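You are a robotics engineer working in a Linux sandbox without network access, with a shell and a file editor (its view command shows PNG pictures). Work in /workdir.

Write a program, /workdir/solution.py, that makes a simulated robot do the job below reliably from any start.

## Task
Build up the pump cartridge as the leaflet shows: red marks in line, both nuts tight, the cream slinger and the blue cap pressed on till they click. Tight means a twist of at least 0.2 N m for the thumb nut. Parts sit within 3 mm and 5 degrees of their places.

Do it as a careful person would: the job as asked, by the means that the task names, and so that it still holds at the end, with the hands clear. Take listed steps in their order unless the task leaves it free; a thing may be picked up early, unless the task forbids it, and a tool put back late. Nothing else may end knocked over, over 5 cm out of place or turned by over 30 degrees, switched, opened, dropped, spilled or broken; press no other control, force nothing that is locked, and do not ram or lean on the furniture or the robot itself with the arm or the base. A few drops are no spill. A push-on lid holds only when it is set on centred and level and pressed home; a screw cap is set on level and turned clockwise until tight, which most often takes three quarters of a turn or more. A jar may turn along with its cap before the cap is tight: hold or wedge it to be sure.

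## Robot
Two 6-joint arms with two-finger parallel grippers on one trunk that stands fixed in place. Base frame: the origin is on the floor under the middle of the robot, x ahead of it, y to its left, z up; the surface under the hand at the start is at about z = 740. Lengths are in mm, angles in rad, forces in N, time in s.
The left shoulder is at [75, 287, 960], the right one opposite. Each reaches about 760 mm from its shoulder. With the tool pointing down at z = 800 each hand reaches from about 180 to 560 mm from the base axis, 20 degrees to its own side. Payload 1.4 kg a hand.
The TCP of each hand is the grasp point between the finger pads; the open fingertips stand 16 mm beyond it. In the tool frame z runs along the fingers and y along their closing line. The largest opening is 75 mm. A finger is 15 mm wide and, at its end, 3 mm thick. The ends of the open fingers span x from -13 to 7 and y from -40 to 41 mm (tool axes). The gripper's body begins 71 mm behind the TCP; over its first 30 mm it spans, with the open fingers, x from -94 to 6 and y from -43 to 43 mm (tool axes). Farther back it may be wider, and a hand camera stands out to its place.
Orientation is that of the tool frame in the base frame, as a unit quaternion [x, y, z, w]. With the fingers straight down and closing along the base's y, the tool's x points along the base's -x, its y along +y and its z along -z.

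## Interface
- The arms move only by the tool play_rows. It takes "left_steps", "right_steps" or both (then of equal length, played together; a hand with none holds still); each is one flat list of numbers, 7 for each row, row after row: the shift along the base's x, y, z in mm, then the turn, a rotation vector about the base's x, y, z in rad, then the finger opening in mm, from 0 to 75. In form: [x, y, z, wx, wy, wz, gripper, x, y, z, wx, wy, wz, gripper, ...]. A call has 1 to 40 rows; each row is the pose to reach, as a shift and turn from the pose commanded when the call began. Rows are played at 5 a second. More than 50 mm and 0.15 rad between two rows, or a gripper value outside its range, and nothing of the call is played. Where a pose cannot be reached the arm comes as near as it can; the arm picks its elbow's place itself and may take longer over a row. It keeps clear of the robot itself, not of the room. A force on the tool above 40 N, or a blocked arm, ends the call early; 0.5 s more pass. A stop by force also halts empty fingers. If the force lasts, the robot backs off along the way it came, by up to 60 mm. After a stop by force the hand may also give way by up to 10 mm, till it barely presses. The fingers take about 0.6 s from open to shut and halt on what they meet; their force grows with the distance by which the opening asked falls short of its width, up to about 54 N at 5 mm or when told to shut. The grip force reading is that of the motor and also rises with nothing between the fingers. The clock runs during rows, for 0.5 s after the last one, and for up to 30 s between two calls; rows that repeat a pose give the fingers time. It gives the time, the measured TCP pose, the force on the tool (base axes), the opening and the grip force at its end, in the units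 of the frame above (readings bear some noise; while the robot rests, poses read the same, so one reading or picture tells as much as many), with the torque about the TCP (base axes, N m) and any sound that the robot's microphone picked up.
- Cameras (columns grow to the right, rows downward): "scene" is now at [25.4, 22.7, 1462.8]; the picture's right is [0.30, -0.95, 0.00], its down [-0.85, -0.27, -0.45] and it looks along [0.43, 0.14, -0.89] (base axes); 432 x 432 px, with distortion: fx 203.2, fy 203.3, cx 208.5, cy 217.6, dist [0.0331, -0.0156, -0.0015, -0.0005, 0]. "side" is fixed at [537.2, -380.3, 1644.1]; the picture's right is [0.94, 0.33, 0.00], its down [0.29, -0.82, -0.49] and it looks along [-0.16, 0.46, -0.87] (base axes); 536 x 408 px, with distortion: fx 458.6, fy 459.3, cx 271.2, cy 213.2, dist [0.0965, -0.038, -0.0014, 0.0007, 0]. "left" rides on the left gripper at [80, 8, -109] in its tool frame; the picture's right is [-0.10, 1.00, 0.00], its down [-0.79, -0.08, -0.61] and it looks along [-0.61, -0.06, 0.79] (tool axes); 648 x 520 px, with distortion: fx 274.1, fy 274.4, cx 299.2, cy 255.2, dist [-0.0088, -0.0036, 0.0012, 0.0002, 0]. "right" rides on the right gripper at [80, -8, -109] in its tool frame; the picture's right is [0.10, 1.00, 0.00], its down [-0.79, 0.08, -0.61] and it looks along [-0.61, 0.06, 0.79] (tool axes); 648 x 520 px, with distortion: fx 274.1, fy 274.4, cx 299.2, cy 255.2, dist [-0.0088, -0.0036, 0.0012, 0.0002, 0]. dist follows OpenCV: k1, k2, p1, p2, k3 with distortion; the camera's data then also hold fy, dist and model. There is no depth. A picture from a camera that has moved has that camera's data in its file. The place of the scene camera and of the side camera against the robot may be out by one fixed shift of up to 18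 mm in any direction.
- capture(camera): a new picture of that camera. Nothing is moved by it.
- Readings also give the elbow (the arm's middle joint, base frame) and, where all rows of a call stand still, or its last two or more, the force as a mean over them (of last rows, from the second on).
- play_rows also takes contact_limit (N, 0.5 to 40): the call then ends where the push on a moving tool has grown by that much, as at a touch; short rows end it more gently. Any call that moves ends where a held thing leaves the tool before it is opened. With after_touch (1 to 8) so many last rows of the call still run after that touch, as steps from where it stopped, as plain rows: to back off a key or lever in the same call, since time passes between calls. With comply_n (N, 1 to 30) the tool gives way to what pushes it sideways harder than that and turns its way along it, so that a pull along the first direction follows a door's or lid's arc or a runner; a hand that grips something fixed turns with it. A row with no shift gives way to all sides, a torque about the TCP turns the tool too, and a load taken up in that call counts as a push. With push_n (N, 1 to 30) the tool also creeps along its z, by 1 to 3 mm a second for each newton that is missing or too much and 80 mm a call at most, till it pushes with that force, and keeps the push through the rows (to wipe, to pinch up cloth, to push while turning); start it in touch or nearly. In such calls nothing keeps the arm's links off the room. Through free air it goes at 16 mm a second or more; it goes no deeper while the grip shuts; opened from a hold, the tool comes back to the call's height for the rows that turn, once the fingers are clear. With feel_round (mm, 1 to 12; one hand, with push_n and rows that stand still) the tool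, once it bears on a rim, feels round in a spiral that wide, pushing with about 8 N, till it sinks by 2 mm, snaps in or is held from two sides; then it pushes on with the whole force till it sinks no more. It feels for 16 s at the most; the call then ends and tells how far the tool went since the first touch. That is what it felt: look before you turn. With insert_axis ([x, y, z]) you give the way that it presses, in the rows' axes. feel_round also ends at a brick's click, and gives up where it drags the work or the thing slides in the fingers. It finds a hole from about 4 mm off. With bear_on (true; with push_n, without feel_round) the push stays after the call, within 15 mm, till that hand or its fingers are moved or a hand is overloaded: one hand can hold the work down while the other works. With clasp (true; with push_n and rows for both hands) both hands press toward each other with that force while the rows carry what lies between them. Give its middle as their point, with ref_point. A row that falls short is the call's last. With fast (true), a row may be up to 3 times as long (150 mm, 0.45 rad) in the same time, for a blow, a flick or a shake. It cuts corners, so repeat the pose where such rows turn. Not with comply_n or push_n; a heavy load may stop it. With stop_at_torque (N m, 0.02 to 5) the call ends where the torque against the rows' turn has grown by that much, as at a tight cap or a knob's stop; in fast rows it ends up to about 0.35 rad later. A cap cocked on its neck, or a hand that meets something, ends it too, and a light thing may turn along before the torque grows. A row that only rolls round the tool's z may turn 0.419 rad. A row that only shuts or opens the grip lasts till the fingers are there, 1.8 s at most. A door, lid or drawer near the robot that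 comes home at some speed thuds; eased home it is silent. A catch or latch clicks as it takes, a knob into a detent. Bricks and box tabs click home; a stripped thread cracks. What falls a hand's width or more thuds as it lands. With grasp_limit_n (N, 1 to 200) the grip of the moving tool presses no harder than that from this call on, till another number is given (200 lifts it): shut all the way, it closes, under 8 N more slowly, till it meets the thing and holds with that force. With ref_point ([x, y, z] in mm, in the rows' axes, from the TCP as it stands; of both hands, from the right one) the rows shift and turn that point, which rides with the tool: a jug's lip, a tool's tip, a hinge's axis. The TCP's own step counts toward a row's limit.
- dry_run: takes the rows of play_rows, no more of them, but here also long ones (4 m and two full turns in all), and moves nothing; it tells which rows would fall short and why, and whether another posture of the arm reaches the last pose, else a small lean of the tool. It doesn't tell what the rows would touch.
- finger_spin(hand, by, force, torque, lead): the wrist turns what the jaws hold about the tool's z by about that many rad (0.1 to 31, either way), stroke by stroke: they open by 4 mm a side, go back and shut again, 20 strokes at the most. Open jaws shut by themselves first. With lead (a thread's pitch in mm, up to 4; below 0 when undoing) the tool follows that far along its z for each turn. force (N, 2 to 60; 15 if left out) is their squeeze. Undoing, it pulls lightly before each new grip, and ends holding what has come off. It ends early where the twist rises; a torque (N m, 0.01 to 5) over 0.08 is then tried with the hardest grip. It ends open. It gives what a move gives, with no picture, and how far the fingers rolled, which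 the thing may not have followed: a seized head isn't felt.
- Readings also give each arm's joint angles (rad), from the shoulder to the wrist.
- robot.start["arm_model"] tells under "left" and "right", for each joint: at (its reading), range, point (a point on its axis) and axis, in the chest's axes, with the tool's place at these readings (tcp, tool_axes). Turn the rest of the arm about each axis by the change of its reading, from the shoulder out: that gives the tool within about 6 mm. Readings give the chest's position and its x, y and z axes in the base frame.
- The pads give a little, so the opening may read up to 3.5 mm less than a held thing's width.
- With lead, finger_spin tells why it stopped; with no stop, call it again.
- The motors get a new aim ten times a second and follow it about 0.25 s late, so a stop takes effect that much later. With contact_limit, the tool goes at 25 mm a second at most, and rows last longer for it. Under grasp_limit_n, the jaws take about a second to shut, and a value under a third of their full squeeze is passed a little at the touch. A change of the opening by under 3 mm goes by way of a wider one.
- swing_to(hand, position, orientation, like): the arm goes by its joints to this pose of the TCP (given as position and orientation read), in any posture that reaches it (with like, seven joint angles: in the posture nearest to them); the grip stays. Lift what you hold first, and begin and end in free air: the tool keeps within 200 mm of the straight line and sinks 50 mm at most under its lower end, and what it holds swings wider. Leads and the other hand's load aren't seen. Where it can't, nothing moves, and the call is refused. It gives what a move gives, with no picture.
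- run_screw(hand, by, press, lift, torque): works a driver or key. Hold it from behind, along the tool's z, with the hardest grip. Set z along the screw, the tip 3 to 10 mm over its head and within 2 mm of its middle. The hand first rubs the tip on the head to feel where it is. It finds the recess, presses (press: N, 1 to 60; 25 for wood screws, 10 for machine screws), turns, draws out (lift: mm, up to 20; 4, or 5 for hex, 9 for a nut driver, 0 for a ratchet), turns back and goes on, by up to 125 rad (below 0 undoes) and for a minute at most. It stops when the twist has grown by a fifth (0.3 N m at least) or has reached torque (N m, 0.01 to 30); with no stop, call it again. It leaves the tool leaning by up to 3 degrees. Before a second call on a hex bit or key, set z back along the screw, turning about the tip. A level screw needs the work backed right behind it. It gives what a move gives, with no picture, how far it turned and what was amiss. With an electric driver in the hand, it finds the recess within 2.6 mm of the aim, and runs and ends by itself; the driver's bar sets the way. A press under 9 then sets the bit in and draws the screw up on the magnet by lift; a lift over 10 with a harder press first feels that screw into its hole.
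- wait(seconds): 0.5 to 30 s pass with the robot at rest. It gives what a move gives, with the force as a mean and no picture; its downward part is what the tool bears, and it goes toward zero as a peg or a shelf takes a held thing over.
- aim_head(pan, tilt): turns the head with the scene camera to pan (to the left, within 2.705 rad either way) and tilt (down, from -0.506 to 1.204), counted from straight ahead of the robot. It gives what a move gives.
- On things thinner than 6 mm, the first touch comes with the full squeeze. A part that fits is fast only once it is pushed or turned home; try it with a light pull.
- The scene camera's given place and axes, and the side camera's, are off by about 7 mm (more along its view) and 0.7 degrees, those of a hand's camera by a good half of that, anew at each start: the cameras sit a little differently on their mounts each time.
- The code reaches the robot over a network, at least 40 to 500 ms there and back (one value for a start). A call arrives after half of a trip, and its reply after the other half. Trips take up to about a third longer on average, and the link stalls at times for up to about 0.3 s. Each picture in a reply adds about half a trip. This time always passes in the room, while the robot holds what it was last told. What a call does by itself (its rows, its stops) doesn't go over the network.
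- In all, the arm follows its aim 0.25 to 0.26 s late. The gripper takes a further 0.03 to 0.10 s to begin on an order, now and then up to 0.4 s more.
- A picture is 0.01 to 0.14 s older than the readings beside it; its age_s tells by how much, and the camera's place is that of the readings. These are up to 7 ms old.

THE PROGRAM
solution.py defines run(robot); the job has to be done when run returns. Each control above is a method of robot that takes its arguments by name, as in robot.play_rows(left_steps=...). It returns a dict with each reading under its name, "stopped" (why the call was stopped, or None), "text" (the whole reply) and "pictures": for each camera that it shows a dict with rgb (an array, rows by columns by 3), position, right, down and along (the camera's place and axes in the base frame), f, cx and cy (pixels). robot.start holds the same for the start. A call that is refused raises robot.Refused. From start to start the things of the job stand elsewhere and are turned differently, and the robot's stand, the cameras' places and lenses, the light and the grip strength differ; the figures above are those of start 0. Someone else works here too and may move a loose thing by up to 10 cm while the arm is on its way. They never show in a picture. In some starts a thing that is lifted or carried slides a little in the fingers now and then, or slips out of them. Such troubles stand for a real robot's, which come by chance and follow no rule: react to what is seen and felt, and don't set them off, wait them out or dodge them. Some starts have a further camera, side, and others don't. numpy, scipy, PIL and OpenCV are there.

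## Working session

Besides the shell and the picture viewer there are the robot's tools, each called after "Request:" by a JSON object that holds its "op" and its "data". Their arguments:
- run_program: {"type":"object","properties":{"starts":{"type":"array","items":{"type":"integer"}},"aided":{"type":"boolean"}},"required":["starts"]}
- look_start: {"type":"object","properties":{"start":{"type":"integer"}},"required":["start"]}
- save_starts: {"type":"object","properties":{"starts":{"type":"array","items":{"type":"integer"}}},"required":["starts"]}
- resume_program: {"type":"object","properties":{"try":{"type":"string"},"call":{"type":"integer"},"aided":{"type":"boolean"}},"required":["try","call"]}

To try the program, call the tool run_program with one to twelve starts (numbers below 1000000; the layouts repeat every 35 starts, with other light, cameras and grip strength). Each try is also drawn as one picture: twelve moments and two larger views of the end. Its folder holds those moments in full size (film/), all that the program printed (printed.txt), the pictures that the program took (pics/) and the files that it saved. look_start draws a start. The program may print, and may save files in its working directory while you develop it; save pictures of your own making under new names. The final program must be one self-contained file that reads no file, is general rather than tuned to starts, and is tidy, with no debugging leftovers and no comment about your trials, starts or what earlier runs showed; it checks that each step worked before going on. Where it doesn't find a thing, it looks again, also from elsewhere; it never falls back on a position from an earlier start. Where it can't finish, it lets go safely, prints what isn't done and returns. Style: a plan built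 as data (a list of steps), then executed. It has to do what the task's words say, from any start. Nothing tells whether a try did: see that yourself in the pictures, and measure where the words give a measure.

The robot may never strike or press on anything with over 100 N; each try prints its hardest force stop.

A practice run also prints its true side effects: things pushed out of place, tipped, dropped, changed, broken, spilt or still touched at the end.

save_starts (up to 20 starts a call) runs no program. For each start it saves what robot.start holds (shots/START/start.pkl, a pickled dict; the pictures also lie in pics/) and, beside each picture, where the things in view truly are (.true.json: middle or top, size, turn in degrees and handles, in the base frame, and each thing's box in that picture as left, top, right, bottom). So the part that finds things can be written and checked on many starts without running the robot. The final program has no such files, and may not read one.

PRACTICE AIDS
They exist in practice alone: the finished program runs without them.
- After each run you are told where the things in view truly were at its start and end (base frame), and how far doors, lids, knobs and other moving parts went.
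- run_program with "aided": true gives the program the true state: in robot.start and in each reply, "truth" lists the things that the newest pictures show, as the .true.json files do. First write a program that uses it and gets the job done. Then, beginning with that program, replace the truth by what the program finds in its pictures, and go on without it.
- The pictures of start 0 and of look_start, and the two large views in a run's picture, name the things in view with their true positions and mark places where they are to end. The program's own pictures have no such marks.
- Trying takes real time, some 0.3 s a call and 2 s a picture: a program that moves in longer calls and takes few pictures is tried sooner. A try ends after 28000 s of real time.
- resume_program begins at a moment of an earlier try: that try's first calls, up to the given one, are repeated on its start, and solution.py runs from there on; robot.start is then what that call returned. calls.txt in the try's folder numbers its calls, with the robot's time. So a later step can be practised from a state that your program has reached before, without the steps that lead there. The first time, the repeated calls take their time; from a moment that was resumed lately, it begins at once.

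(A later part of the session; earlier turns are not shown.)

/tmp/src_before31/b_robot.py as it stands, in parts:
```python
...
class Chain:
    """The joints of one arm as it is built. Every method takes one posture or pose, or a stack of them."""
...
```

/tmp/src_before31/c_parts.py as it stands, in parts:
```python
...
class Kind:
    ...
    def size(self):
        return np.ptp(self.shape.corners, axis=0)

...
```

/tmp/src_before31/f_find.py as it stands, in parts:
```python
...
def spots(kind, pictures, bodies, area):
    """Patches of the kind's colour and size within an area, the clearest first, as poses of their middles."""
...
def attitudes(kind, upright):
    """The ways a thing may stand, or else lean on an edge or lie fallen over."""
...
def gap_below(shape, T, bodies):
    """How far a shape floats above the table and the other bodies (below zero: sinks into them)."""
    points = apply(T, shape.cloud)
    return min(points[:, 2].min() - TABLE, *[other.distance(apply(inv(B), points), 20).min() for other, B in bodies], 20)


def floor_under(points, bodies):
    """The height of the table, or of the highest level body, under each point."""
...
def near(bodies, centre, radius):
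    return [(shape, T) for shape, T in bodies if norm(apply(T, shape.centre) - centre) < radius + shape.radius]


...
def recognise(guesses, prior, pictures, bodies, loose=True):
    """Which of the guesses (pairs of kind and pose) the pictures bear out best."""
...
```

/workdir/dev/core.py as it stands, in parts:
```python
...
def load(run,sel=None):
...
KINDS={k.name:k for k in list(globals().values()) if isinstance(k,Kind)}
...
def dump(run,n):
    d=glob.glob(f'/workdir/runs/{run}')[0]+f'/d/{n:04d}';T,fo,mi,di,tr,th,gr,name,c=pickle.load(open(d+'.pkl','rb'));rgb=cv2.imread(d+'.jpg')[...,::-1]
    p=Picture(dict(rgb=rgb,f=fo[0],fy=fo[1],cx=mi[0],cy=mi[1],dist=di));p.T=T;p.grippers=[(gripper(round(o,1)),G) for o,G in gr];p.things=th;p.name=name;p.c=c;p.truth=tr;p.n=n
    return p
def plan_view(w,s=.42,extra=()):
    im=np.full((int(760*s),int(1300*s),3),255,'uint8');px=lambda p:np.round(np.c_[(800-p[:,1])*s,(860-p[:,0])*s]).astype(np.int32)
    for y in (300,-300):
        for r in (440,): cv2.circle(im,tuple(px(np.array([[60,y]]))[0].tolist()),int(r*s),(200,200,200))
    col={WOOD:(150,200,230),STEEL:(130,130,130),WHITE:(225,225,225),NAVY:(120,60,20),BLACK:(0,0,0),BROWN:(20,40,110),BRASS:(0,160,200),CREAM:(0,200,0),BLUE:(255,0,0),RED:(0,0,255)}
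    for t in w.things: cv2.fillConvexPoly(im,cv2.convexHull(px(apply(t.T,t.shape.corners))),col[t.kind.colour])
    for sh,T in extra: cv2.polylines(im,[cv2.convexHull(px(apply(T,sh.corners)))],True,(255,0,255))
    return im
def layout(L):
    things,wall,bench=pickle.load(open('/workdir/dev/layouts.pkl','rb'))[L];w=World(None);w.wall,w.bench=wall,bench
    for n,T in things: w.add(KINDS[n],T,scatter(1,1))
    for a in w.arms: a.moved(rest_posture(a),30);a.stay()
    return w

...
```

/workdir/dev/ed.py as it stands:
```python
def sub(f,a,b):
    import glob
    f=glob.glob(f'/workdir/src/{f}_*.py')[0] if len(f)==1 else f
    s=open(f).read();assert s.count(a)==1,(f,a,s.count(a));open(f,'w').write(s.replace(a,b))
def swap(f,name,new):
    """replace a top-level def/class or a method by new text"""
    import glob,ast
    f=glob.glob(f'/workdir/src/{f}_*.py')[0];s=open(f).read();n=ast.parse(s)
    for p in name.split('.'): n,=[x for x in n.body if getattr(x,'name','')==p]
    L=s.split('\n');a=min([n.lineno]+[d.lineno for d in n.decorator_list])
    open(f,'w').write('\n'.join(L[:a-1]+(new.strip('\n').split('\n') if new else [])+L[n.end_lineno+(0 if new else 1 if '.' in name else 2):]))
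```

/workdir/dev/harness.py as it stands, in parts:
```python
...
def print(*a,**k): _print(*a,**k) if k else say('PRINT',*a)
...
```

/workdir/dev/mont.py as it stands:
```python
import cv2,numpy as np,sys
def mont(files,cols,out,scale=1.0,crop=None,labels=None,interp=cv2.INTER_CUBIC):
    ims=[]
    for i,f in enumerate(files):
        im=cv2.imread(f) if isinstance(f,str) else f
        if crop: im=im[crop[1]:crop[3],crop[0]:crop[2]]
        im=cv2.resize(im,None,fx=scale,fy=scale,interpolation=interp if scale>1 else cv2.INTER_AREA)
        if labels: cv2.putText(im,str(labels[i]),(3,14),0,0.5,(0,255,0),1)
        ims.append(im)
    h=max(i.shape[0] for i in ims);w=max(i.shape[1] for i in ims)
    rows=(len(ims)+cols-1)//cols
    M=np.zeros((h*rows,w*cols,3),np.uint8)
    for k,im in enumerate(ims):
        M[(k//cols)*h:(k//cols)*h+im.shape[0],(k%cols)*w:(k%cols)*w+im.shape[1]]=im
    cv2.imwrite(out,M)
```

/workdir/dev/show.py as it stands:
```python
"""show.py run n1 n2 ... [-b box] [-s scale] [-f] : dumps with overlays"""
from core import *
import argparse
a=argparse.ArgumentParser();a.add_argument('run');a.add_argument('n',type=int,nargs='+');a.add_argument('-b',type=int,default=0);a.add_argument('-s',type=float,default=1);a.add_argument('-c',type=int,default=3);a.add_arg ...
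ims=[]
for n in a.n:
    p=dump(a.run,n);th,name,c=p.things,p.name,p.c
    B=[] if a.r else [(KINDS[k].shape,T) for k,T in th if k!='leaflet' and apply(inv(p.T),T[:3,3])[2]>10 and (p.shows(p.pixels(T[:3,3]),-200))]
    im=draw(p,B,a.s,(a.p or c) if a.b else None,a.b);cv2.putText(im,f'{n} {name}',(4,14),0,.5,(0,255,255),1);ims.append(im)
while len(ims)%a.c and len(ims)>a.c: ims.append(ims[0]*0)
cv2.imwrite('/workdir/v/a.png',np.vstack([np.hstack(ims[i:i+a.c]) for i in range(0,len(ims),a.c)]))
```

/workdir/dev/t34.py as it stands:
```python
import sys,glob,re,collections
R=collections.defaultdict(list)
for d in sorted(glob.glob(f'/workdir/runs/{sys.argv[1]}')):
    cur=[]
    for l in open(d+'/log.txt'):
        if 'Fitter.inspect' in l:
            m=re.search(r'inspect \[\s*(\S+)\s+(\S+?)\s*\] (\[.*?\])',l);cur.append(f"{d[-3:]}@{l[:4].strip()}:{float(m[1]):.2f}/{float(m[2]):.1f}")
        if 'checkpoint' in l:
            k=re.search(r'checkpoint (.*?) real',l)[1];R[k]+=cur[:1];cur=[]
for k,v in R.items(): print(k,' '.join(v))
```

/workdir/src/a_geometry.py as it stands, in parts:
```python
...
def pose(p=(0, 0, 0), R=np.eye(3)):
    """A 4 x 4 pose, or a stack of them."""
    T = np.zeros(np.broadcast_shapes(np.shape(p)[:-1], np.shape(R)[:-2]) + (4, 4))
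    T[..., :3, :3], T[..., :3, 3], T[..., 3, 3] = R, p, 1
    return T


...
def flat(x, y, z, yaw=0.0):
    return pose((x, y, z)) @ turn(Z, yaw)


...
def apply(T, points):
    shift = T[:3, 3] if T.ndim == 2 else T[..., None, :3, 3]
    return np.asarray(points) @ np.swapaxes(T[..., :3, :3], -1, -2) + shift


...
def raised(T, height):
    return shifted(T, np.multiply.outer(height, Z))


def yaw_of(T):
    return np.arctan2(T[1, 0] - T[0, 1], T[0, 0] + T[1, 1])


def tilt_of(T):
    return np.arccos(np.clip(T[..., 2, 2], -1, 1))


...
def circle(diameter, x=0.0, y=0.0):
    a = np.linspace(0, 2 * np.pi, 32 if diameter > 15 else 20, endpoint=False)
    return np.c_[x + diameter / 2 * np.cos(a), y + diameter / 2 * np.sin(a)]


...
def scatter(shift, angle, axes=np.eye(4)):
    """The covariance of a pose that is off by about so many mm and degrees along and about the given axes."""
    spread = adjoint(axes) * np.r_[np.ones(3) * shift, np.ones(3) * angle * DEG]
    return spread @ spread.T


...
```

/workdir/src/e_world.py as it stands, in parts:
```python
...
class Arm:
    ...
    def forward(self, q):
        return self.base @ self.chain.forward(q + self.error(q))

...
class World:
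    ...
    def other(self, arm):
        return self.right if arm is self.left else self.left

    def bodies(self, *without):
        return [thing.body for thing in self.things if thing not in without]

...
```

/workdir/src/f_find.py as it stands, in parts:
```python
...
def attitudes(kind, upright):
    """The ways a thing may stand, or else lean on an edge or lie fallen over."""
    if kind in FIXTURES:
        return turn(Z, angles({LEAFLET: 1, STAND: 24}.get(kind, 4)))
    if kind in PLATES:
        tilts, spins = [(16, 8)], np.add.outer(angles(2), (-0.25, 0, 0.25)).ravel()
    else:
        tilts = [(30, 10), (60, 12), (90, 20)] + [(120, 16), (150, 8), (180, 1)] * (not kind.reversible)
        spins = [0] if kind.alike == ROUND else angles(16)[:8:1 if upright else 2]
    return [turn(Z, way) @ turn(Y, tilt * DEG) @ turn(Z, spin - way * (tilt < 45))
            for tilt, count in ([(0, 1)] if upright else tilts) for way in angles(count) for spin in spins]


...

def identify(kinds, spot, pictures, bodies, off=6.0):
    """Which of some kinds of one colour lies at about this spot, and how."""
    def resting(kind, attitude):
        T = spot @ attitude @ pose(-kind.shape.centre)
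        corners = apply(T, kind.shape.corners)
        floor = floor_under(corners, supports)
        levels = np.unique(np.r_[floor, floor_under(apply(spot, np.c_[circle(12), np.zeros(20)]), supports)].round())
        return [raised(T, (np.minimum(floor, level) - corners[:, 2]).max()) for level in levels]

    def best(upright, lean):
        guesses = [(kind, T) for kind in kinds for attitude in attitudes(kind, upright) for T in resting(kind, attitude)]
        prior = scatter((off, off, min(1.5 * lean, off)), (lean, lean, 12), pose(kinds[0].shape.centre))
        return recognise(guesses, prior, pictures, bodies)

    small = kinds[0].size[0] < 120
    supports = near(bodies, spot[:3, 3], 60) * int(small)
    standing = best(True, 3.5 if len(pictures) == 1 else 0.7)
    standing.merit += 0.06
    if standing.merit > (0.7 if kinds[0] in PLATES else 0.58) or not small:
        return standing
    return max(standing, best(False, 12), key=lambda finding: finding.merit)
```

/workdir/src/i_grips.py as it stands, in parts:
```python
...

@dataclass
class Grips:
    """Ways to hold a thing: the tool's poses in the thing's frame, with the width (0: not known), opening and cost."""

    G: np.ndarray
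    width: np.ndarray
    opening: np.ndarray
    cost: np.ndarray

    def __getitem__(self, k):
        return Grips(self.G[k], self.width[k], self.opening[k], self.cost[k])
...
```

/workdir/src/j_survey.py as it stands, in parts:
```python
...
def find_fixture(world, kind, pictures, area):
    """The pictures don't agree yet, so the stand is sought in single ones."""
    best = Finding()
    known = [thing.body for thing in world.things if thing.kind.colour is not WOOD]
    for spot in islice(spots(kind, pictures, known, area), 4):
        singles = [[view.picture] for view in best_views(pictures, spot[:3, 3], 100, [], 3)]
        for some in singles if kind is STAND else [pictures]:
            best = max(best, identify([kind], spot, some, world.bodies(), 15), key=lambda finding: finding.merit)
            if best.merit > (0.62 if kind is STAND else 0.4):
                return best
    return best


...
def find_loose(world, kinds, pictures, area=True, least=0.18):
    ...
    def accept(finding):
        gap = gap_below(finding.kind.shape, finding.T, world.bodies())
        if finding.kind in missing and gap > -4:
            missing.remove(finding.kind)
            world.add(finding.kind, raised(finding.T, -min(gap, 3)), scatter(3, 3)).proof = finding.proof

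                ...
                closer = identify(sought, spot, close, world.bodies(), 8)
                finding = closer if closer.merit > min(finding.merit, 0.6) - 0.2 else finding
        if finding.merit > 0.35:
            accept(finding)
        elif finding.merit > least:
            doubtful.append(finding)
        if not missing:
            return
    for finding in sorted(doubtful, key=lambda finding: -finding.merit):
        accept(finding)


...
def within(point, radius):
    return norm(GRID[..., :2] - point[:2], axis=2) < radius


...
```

```bash
cd /workdir/dev; W=200 ./lg 030_start149 745 812 'washer|tap|lower|inspect|close_on|PRINT|!!' | grep -v -E 'find_nested|identify' | head -50; python t34.py '030*' 2>&1 | tail -20
```

```text
 749 inspect [0.7 -0.06] [748, 749] [([-0.9, -0.4], 82.0, 0, 0)] 
 749 choose_grip washer at [396 -199 762] cost 0.18 right w=18.0 lean=1 [3.9s]
 749 choose_grip washer at [395 -254 762] cost 0.18 right w=18.0 lean=1 [1.1s]
 751 see r washer q=0.08 n=168 d=178 [0 0 0 0 0 0]
 751 PRINT trying again: the washer is not where it was
 763 seek washer [(array([395., -254., 764]), 1), (array([387., -215., 758]), 1)] true [([387.0, -215.0, 764.0], -95.0, 0), ([383.0, -270.0, 764.0], -95.0, 0)] [1.6s]
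 763 choose_grip washer at [395 -254 762] cost 0.17 right w=18.0 lean=1 [3.1s]
 763 choose_grip washer at [387 -215 756] cost 1.89 right w=18.0 lean=1 [1.1s]
 765 see r washer q=0.06 n=172 d=176 [0 0 0 0 0 0]
 765 PRINT trying again: the washer is not where it was
 776 seek washer [(array([387., -215., 758]), 1), (array([382., -270., 758]), 1)] true [([387.0, -215.0, 764.0], -95.0, 0), ([383.0, -270.0, 764.0], -95.0, 0)] [1.5s]
 776 choose_grip washer at [387 -215 756] cost 1.89 right w=18.0 lean=1 [2.2s]
 776 choose_grip washer at [382 -270 756] cost 1.68 right w=18.0 lean=1 [1.0s]
 778 see r washer q=0.34 n=167 d=178 [0.7 2.2 1.5 3.9 -0.6 -0.3]
 780 see r washer q=0.40 n=187 d=157 [1 1.2 -1.3 2.4 0.2 -0.3]
 782 close_on 15.6 of 18.0 
 785 see r washer q=0.53 n=132 d=139 [0.5 0 1.6 1.4 2.1 -0.1]
 789 see l washer q=0.33 n=81 d=214 [-0.3 0.7 -1 -0.9 -1 0.1]
 789 see r washer q=0.43 n=132 d=140 [0.3 -0.2 0.1 0.2 0.6 0]
 791 tap 14 aim [0 0] [-0.3 -0.4 10.6] [0.3 -0.5 8.7] F [1.2 0.5 -0.1] 
 793 lower [1.1 -0.3 7.6] lean 2 right 
 798 inspect [0.25 -2.04] [797, 798] [([30.1, 13.6], 94.0, -76, 180)] 
 798 ==== checkpoint 13 washer real 2634s cpu 229s
 798 choose_grip washer at [387 -215 756] cost 1.70 right w=18.0 lean=1 [2.4s]
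 800 see r washer q=0.33 n=168 d=179 [-0.9 2.2 0.5 3 -3.3 -0.5]
 802 see r washer q=0.39 n=191 d=153 [1.1 0 1.9 1.9 -1.1 0]
 804 close_on 16.6 of 18.0 
 808 see r washer q=0.63 n=139 d=139 [-0.1 -0.3 1.9 -0.7 -5.9 -0.1]
 812 see l washer q=0.78 n=33 d=259 [2.3 0.2 2.7 0.1 -0.5 0]
 812 see r washer q=0.50 n=147 d=136 [-0.1 0 0 -0.3 -0.2 -0.1]
1 dowel pin 143@100:0.55/0.3 144@175:0.41/-0.0 149@155:0.43/0.4 152@108:0.45/0.2 155@143:0.50/0.6 156@247:0.37/0.2 158@96:0.46/0.3 162@98:0.37/2.2 163@101:0.47/0.4 168@92:0.38/0.4 171@118:0.44/0.3 174@106:0.38/0.2
2 dowel pin 143@122:0.57/0.3 144@197:0.39/0.1 152@131:0.47/0.1 155@194:0.47/0.7 156@269:0.34/4.9 158@147:0.45/0.4 162@121:0.29/-0.2 163@122:0.28/2.4 168@114:0.38/2.6 174@129:0.42/-0.0
3 thick stator ring 143@146:0.74/0.4 144@221:0.61/1.2 149@446:0.62/0.1 152@155:0.63/0.0 155@218:0.58/-0.5 156@295:0.58/-0.2 158@171:0.73/-0.7 162@145:0.57/0.4 163@146:0.67/-0.4 168@138:0.75/1.4 171@191:0.62/-0.7 174@154:0.58/-1.1
4 tall rotor 143@170:0.57/1.1 144@264:0.60/-0.2 149@470:0.57/-0.0 152@179:0.58/0.2 155@242:0.59/-0.1 156@340:0.63/-0.5 158@195:0.65/-0.3 162@171:0.62/-0.5 163@170:0.60/-1.0 168@162:0.61/1.1 171@266:0.58/-0.1 174@178:0.55/-0.3
5 long vane 143@191:0.45/2.6 144@285:0.39/3.2 149@573:0.35/3.0 152@201:0.56/0.8 155@264:0.53/0.3 156@364:0.35/2.7 158@217:0.50/4.7 162@196:0.58/-0.1 163@194:0.47/1.4 168@183:0.54/0.3 171@287:0.64/0.1 174@199:0.62/-1.2
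6 long vane 143@214:0.67/0.2 144@307:0.44/2.2 149@596:0.46/0.1 152@228:0.61/2.6 155@285:0.66/0.4 156@472:0.55/-0.1 158@259:0.39/-0.1 162@217:0.44/0.8 163@216:0.59/-0.7 168@204:0.57/2.2 171@308:0.62/0.5 174@220:0.56/0.3
7 middle plate 143@277:0.68/-0.2 144@355:0.68/0.6 149@618:0.67/-0.4 152@250:0.77/-0.7 156@494:0.78/0.2 158@281:0.63/2.3 162@297:0.64/-0.2 163@258:0.70/0.3 168@226:0.67/-1.0 174@262:0.70/-0.6
8 thin stator ring 143@314:0.59/0.7 144@382:0.74/1.4 149@640:0.55/0.2 152@272:0.59/1.1 158@303:0.71/1.3 162@319:0.58/0.1 163@280:0.58/1.2 168@248:0.72/0.1 174@297:0.62/0.9
9 short rotor 143@338:0.58/1.2 144@405:0.69/-0.5 149@664:0.51/0.2 152@296:0.63/0.3 158@327:0.70/-0.1 162@358:0.66/-1.1 163@324:0.64/-0.3 168@272:0.65/0.5 174@321:0.62/-0.4
10 short vane 143@359:0.46/0.4 144@426:0.57/-0.2 149@686:0.60/0.6 152@317:0.65/0.2 158@350:0.48/0.2 162@473:0.43/2.1 163@345:0.51/0.1 168@293:0.50/0.3
11 short vane 143@400:0.52/2.4 144@472:0.66/0.4 149@707:0.40/0.1 152@339:0.59/0.3 158@371:0.46/5.2 162@495:0.57/0.4 163@409:0.36/7.9 168@314:0.69/-0.2
12 end cover 143@424:0.82/-0.1 144@496:0.72/0.2 149@749:0.70/-0.1 152@388:0.80/0.1 158@403:0.64/0.2 162@517:0.73/-0.4 163@439:0.75/1.1 168@336:0.83/0.1 174@585:0.75/-0.5
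13 washer 143@446:0.56/0.4 144@518:0.59/3.3 149@798:0.25/-2.0 152@411:0.63/4.4 158@425:0.61/1.5 162@541:0.50/0.2 163@461:0.46/2.1 168@360:0.64/1.8 174@608:0.56/0.1
14 washer 143@468:0.56/1.5 144@543:0.48/1.4 149@820:0.48/2.1 152@434:0.57/1.9 158@447:0.63/1.7 162@566:0.52/4.0 163@484:0.47/1.8 168@383:0.54/-0.5 174@638:0.66/1.9
15 thumb nut 143@592:0.67/2.8 144@656:0.62/0.2 149@886:0.51/0.1 152@519:0.60/5.0 158@534:0.61/2.8 162@660:0.58/2.6 163@562:0.59/0.3 168@477:0.54/2.7 174@713:0.58/0.2
16 thumb nut 143@664:0.68/2.7 144@802:0.58/2.8 149@986:0.60/2.6 152@585:0.58/2.8 158@652:0.57/0.1 162@758:0.53/0.2 163@655:0.62/0.2 168@554:0.62/2.7 174@791:0.59/4.9
17 bearing bush 143@687:0.58/0.3 144@827:0.58/0.3 149@1016:0.50/0.3 152@609:0.68/1.6 158@688:0.57/0.4 162@785:0.52/5.6 163@691:0.54/3.5 168@577:0.61/1.9 174@816:0.58/1.7
18 slinger 143@711:0.67/-1.2 144@851:0.64/-0.2 149@1040:0.59/-0.5 152@632:0.68/-0.4 158@712:0.66/-0.5 162@809:0.62/-0.7 168@601:0.57/-0.0 174@840:0.55/0.4
19 blue cap 143@741:0.73/0.1 144@875:0.72/0.3 149@1064:0.63/1.5 152@656:0.71/0.4 158@736:0.64/0.1 162@833:0.62/1.4 163@752:0.65/0.5 174@866:0.66/6.3
20 red valve 143@765:0.66/0.5 144@911:0.55/0.2 149@1100:0.53/0.4 152@678:0.51/0.5 158@758:0.65/0.6 162@854:0.52/0.2 163@871:0.56/0.3 174@887:0.55/0.4
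```

```bash
cd /workdir/dev; cat > t57.py <<'E'
import glob,re,sys,numpy as np
R=[]
for d in sorted(sum((glob.glob(f'/workdir/runs/{p}') for p in sys.argv[1:]),[])):
    for l in open(d+'/log.txt'):
        if 'settle' in l and 'bias' in l: e=np.array(re.search(r'\[(.*?)\]',l)[1].split(),float)
        if ' close_on' in l and l[:4].strip().isdigit(): R.append((np.linalg.norm(e),d[-3:],l[:60].strip(),e))
n=np.array([r[0] for r in R]);print(len(n),np.percentile(n,[25,50,75,90,95]).round(1))
for r in sorted(R,key=lambda r:-r[0])[:14]: print(r[1:])
print([(round(r[0],1),r[1],r[2][:4]) for r in R if 'TROUBLE' in r[2]])
E
python t57.py '028*' '030*'; W=200 ./lg 030_start171 200 245 'rotor|close_on|PRINT|!!' | grep -v -E 'find_nested' | head -24
```

```text
511 [0.7 1.1 1.7 2.6 3.7]
('135', '89 close_on TROUBLE the fingers shut to 0.0 mm and missed', array([-61.94,  14.82,   4.07]))
('174', '562 close_on TROUBLE stopped in row 2 (left hand): the forc', array([-4.42,  2.03, 14.89]))
('174', '521 close_on TROUBLE stopped in row 1 (left hand): the forc', array([-3.69, -0.53, 14.29]))
('174', '482 close_on TROUBLE stopped in row 2 (left hand): the forc', array([-2.56,  2.68, 13.67]))
('133', '312 close_on TROUBLE the fingers shut to 41.9 mm and missed', array([1.57, 0.99, 7.62]))
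('133', '298 close_on TROUBLE the fingers shut to 42.0 mm and missed', array([2.21, 0.22, 6.75]))
('133', '340 close_on TROUBLE the fingers shut to 41.9 mm and missed', array([ 1.88, -0.5 ,  6.72]))
('135', '723 close_on 22.4 of 24.0 [0.0s]', array([1.83, 1.27, 6.59]))
('133', '326 close_on TROUBLE the fingers shut to 41.8 mm and missed', array([ 1.04, -0.66,  6.64]))
('174', '409 close_on 11.7 of 0.0 [0.0s]', array([2.12, 1.58, 4.64]))
('138', '219 close_on 59.4 of 60.0 [0.0s]', array([1.83, 1.14, 4.78]))
('163', '87 close_on 4.2 of 6.0 [0.0s]', array([ 1.67, -1.81,  4.61]))
('129', '588 close_on 15.6 of 18.0 [0.0s]', array([ 3.13, -0.15,  3.98]))
('162', '839 close_on 12.5 of 14.0 [0.0s]', array([ 1.21, -0.16,  4.79]))
[(np.float64(1.0), '129', '625 '), (np.float64(2.3), '129', '669 '), (np.float64(1.2), '130', '769 '), (np.float64(1.1), '130', '795 '), (np.float64(1.2), '130', '815 '), (np.float64(7.1), '133', '298 '), (np.float64(7.8), '133', '312 '), (np.float64(6.8), '133', '326 '), (np.float64(7.0), '133', '340 '), (np.float64(63.8), '135', '89 c'), (np.float64(4.2), '139', '162 '), (np.float64(0.9), '139', '515 '), (np.float64(0.5), '143', '221 '), (np.float64(1.8), '144', '442 '), (np.float64(1.2), '163', '361 '), (np.float64(1.2), '163', '373 '), (np.float64(4.4), '163', '699 '), (np.float64(0.7), '171', '208 '), (np.float64(0.4), '171', '220 '), (np.float64(0.9), '171', '315 '), (np.float64(2.2), '174', '371 '), (np.float64(14.2), '174', '482 '), (np.float64(14.8), '174', '521 '), (np.float64(15.7), '174', '562 ')]
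 201 see l tall rotor q=0.35 n=729 d=138 [-0.6 0.5 -1 0.6 0.8 1.4]
 203 see r tall rotor q=0.39 n=459 d=191 [0.2 0.5 1.6 -0.3 -0.1 -0.1]
 205 see r tall rotor q=0.42 n=514 d=166 [0.5 0.4 0.5 -0.3 -0.3 -0.1]
 208 close_on TROUBLE the fingers shut to 14.3 mm and missed the tall rotor
 208 pass_on TROUBLE the fingers shut to 14.3 mm and missed the tall rotor
 208 PRINT trying again: the fingers shut to 14.3 mm and missed the tall rotor
 213 see l tall rotor q=0.35 n=729 d=138 [-0.1 0.1 -0.1 0.1 0.3 0.7]
 215 see r tall rotor q=0.33 n=477 d=190 [-1.2 -0.2 0.1 -0.2 0.1 -0.4]
 217 see r tall rotor q=0.37 n=512 d=167 [-0.1 0.1 0.1 -0.1 -0.1 -0.2]
 220 close_on TROUBLE the fingers shut to 14.4 mm and missed the tall rotor
 220 pass_on TROUBLE the fingers shut to 14.4 mm and missed the tall rotor
 220 PRINT trying again: the fingers shut to 14.4 mm and missed the tall rotor
 224 choose_grip tall rotor at [441 419 775] cost 5.31 left w=42.0 lean=1 
 224 choose_grip tall rotor at [442 369 775] cost 2.77 left w=8.0 lean=39 
 224 choose_grip tall rotor at [461 372 775] cost 1.35 left w=8.0 lean=51 
 224 choose_grip tall rotor at [426 381 775] cost 5.03 left w=42.0 lean=8 
 224 choose_grip tall rotor at [413 453 775] cost 4.98 left w=42.0 lean=8 
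 224 choose_grip tall rotor at [450 417 775] cost 1.10 left w=8.0 lean=57 
 224 choose_grip tall rotor at [414 417 775] cost 5.14 left w=42.0 lean=8 
 224 choose_grip tall rotor at [406 435 775] cost 5.11 left w=42.0 lean=1 
 224 choose_grip tall rotor at [496 366 775] cost 2.75 left w=8.0 lean=39 
 224 choose_grip tall rotor at [470 392 775] cost 4.94 left w=42.0 lean=1 
 224 choose_grip tall rotor at [509 370 775] cost 1.27 left w=8.0 lean=57 
 224 choose_grip tall rotor at [477 410 775] cost 5.03 left w=42.0 lean=1 
```

```bash
cd /workdir/dev; python show.py '030*155' 353 355 357 362 364 366 -b 220 -s 2 -p 672 474 757
```

```text
(no output)
```

View /workdir/v/a.png

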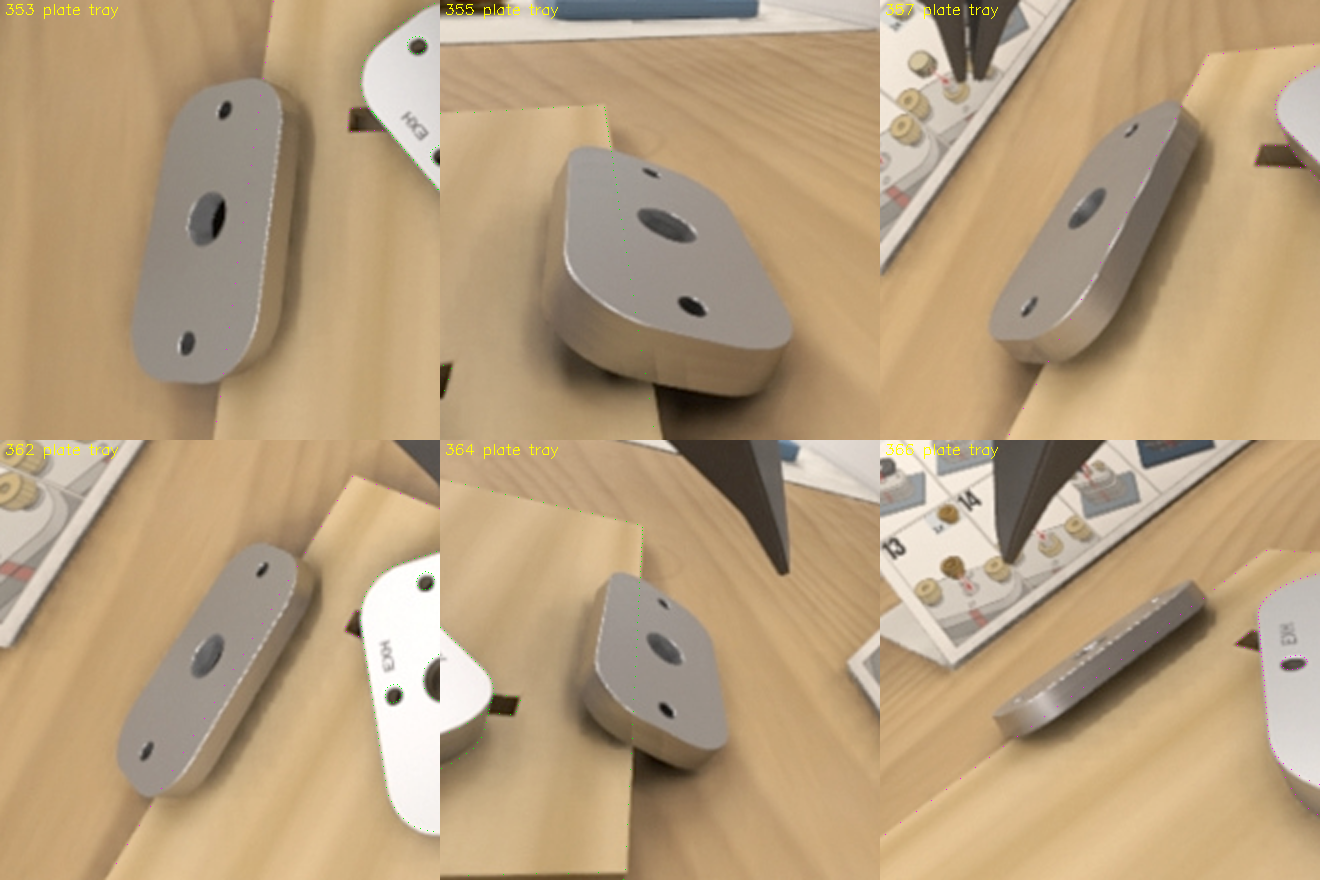

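```bash
cd /workdir/dev; cat > e3.py <<'E'
from ed import *
sub('f','tilts, spins = [(16, 8)],','tilts, spins = [(13, 8), (23, 8)],')
swap('f','identify','''
def identify(kinds, spot, pictures, bodies, off=6.0):
    """Which of some kinds of one colour lies at about this spot, and how."""
    def resting(kind, attitude):
        T = spot @ attitude @ pose(-kind.shape.centre)
        corners = apply(T, kind.shape.corners)
        floor = floor_under(corners, supports)
        levels = np.unique(np.r_[floor, floor_under(apply(spot, np.c_[circle(12), np.zeros(20)]), supports)].round())
        return [raised(T, (np.minimum(floor, level) - corners[:, 2]).max()) for level in levels]

    def guesses(upright):
        return [(kind, T) for kind in kinds for attitude in attitudes(kind, upright) for T in resting(kind, attitude)]

    def best(guesses, lean):
        prior = scatter((off, off, min(1.5 * lean, off)), (lean, lean, 12), pose(kinds[0].shape.centre))
        return recognise(guesses, prior, pictures, bodies)

    small = kinds[0].size[0] < 120
    supports = near(bodies, spot[:3, 3], 60) * int(small)
    standing = best(guesses(True), 3.5 if len(pictures) == 1 else 0.7)
    standing.merit += 0.06
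    if standing.merit > (0.7 if kinds[0] in PLATES else 0.58) or not small or standing.kind is None:
        return standing
    leaning = best(guesses(False), 12)
    for _ in range(4 * (0.1 < leaning.merit < 0.65)):
        merit, middle = leaning.merit, pose(leaning.kind.shape.centre)
        around = leaning.T @ middle @ pose(R=rot(9 * DEG * np.r_[np.eye(3), -np.eye(3)])) @ inv(middle)
        leaning = max(leaning, best([(leaning.kind, T) for T in around], 8))
        if leaning.merit < merit + 0.02:
            break
    return max(standing, leaning)
''')
sub('f','''@dataclass
class Finding:
    merit: float = -1.0
    kind: Kind = None
    T: np.ndarray = None
    proof: float = 0.0
''','''@dataclass
class Finding:
    merit: float = -1.0
    kind: Kind = None
    T: np.ndarray = None
    proof: float = 0.0

    def __lt__(self, other):
        return self.merit < other.merit
''')
sub('j','best = max(best, identify([kind], spot, some, world.bodies(), 15), key=lambda finding: finding.merit)','best = max(best, identify([kind], spot, some, world.bodies(), 15))')
sub('j','sorted(doubtful, key=lambda finding: -finding.merit)','sorted(doubtful, reverse=True)')
sub('j','''        gap = gap_below(finding.kind.shape, finding.T, world.bodies())
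        if finding.kind in missing and gap > -4:''','''        gap, centre = gap_below(finding.kind.shape, finding.T, world.bodies()), apply(finding.T, finding.kind.shape.centre)
        if finding.kind in missing and gap > -4 and all(norm(twin.centre - centre) > 9 for twin in world.all(finding.kind)):''')
E
python e3.py; cat > t58.py <<'E'
from core import *
for ns in ((353,355,357),(362,364,366),(368,370,372),(380,382,384)):
    P=[dump('030*155',n) for n in ns];B=[(KINDS[k].shape,T) for k,T in P[0].things];t=time.time()
    f=identify([MIDDLE_PLATE],flat(670,475,762,80*DEG),P,B,8);print(round(f.merit,2),tilt_of(f.T)/DEG,yaw_of(f.T)/DEG,apply(f.T,f.kind.shape.centre),time.time()-t,[(yaw_of(s)/DEG).round() for s in islice(spots(MIDDLE_PLATE,P,[b for b in B if b[0].radius<100],within(np.r_[670,475],50)),1)])
E
python t58.py
```

```text
0.54 24.286979794591325 79.84184441486654 [671.87 474.17 757.19] 2.6410577297210693 [np.float64(69.0)]
0.62 24.053880563965972 -100.34136345335776 [671.32 473.89 757.38] 1.8382620811462402 [np.float64(69.0)]
0.42 23.019094721924173 80.08194090317248 [674.34 475.36 756.14] 2.2231123447418213 [np.float64(82.0)]
0.65 24.375979412013965 79.51705283979535 [671.56 473.79 756.81] 2.130694627761841 [np.float64(75.0)]
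```

```bash
cd /workdir/dev; cat > t59.py <<'E'
"""taps and failures by lean and kind; hand-overs"""
from core import *
import re,collections
A=collections.defaultdict(list);K=collections.defaultdict(list);H=collections.defaultdict(str)
for d in sorted(sum((glob.glob(f'/workdir/runs/{p}') for p in sys.argv[1:]),[])):
    C={c[0]:c for c in pickle.load(open(d+'/calls.pkl','rb'))};taps=0
    for l in open(d+'/log.txt'):
        if not l[:4].strip().isdigit(): continue
        n=int(l[:4])
        if 'Fitter.tap' in l: taps+=1
        if 'Fitter.lower' in l and n in C:
            c=C[n];T=Chain(1 if c[1]=='left' else -1).forward(c[3]);lean=180-tilt_of(T)/DEG;r=(taps,'TROUBLE' in l);A[int((lean+7)//15*15)].append(r);K[c[7]].append((*r,d[-3:],n,round(lean)));taps=0
        if ' pass_on' in l: H[[C[k][7] for k in range(n-14,n+1) if k in C and C[k][7]][-1]]+='x' if 'TROUBLE' in l else '.'
for k in sorted(A): print(k,len(A[k]),np.mean(A[k],0).round(2),end=' | ')
print()
for k,v in K.items(): print(k,len(v),np.mean([x[0] for x in v]).round(1),[x[2:] for x in v if x[1]])
print(dict(H))
E
python t59.py '028*' '030*' | tr -d "'"
```

```text
0 192 [2.47 0.14] | 15 122 [2.44 0.13] | 30 64 [1.8  0.05] | 45 34 [3.15 0.12] | 60 6 [3.33 0.17] | 75 1 [1. 0.] | 90 2 [10.  1.] | 
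dowel pin 48 1.9 [(155, 177, 5), (156, 178, 13), (156, 207, 15), (158, 130, 37)]
thick stator ring 25 2.1 [(130, 241, 1)]
tall rotor 24 2.2 []
long vane 51 1.7 [(149, 504, 20), (149, 533, 22), (156, 398, 31)]
middle plate 20 1.0 []
thin stator ring 21 2.0 [(156, 548, 7), (156, 606, 6), (156, 637, 5)]
short rotor 18 2.2 []
short vane 35 2.2 [(137, 460, 10), (162, 392, 41), (162, 421, 40)]
end cover 21 2.9 [(129, 462, 45), (129, 523, 48), (134, 352, 6), (139, 578, 3)]
washer 36 1.2 [(135, 399, 7), (135, 413, 6)]
thumb nut 51 5.4 [(129, 760, 3), (129, 824, 3), (129, 863, 3), (131, 441, 6), (131, 641, 14), (131, 680, 16), (131, 738, 8), (131, 777, 5), (135, 650, 27), (137, 644, 10), (137, 789, 10), (137, 828, 9), (137, 886, 3), (137, 925, 3), (138, 465, 1), (138, 504, 1), (138, 691, 22), (138, 730, 22), (138, 788, 1), (139, 686, 3), (139, 725, 3), (158, 568, 61)]
bearing bush 18 4.1 [(131, 833, 2)]
slinger 21 3.1 [(130, 899, 88), (130, 928, 90), (138, 936, 14), (138, 965, 17), (138, 1019, 1)]
blue cap 16 1.2 []
red valve 16 2.2 [(130, 1077, 2), (163, 786, 17), (163, 815, 16), (168, 690, 6)]
{short vane: x.....xxxx, end cover: .., thumb nut: .x.., red valve: .., slinger: ., tall rotor: .x.xx}
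```

```bash
cd /workdir/dev; cat > t60.py <<'E'
from core import *
ims=[plan_view(layout(L),.5) for L in (31,23,4,20)]
cv2.imwrite('/workdir/v/a.png',np.vstack([np.hstack(ims[:2]),np.hstack(ims[2:])]))
E
python t60.py
```

```text
(no output)
```

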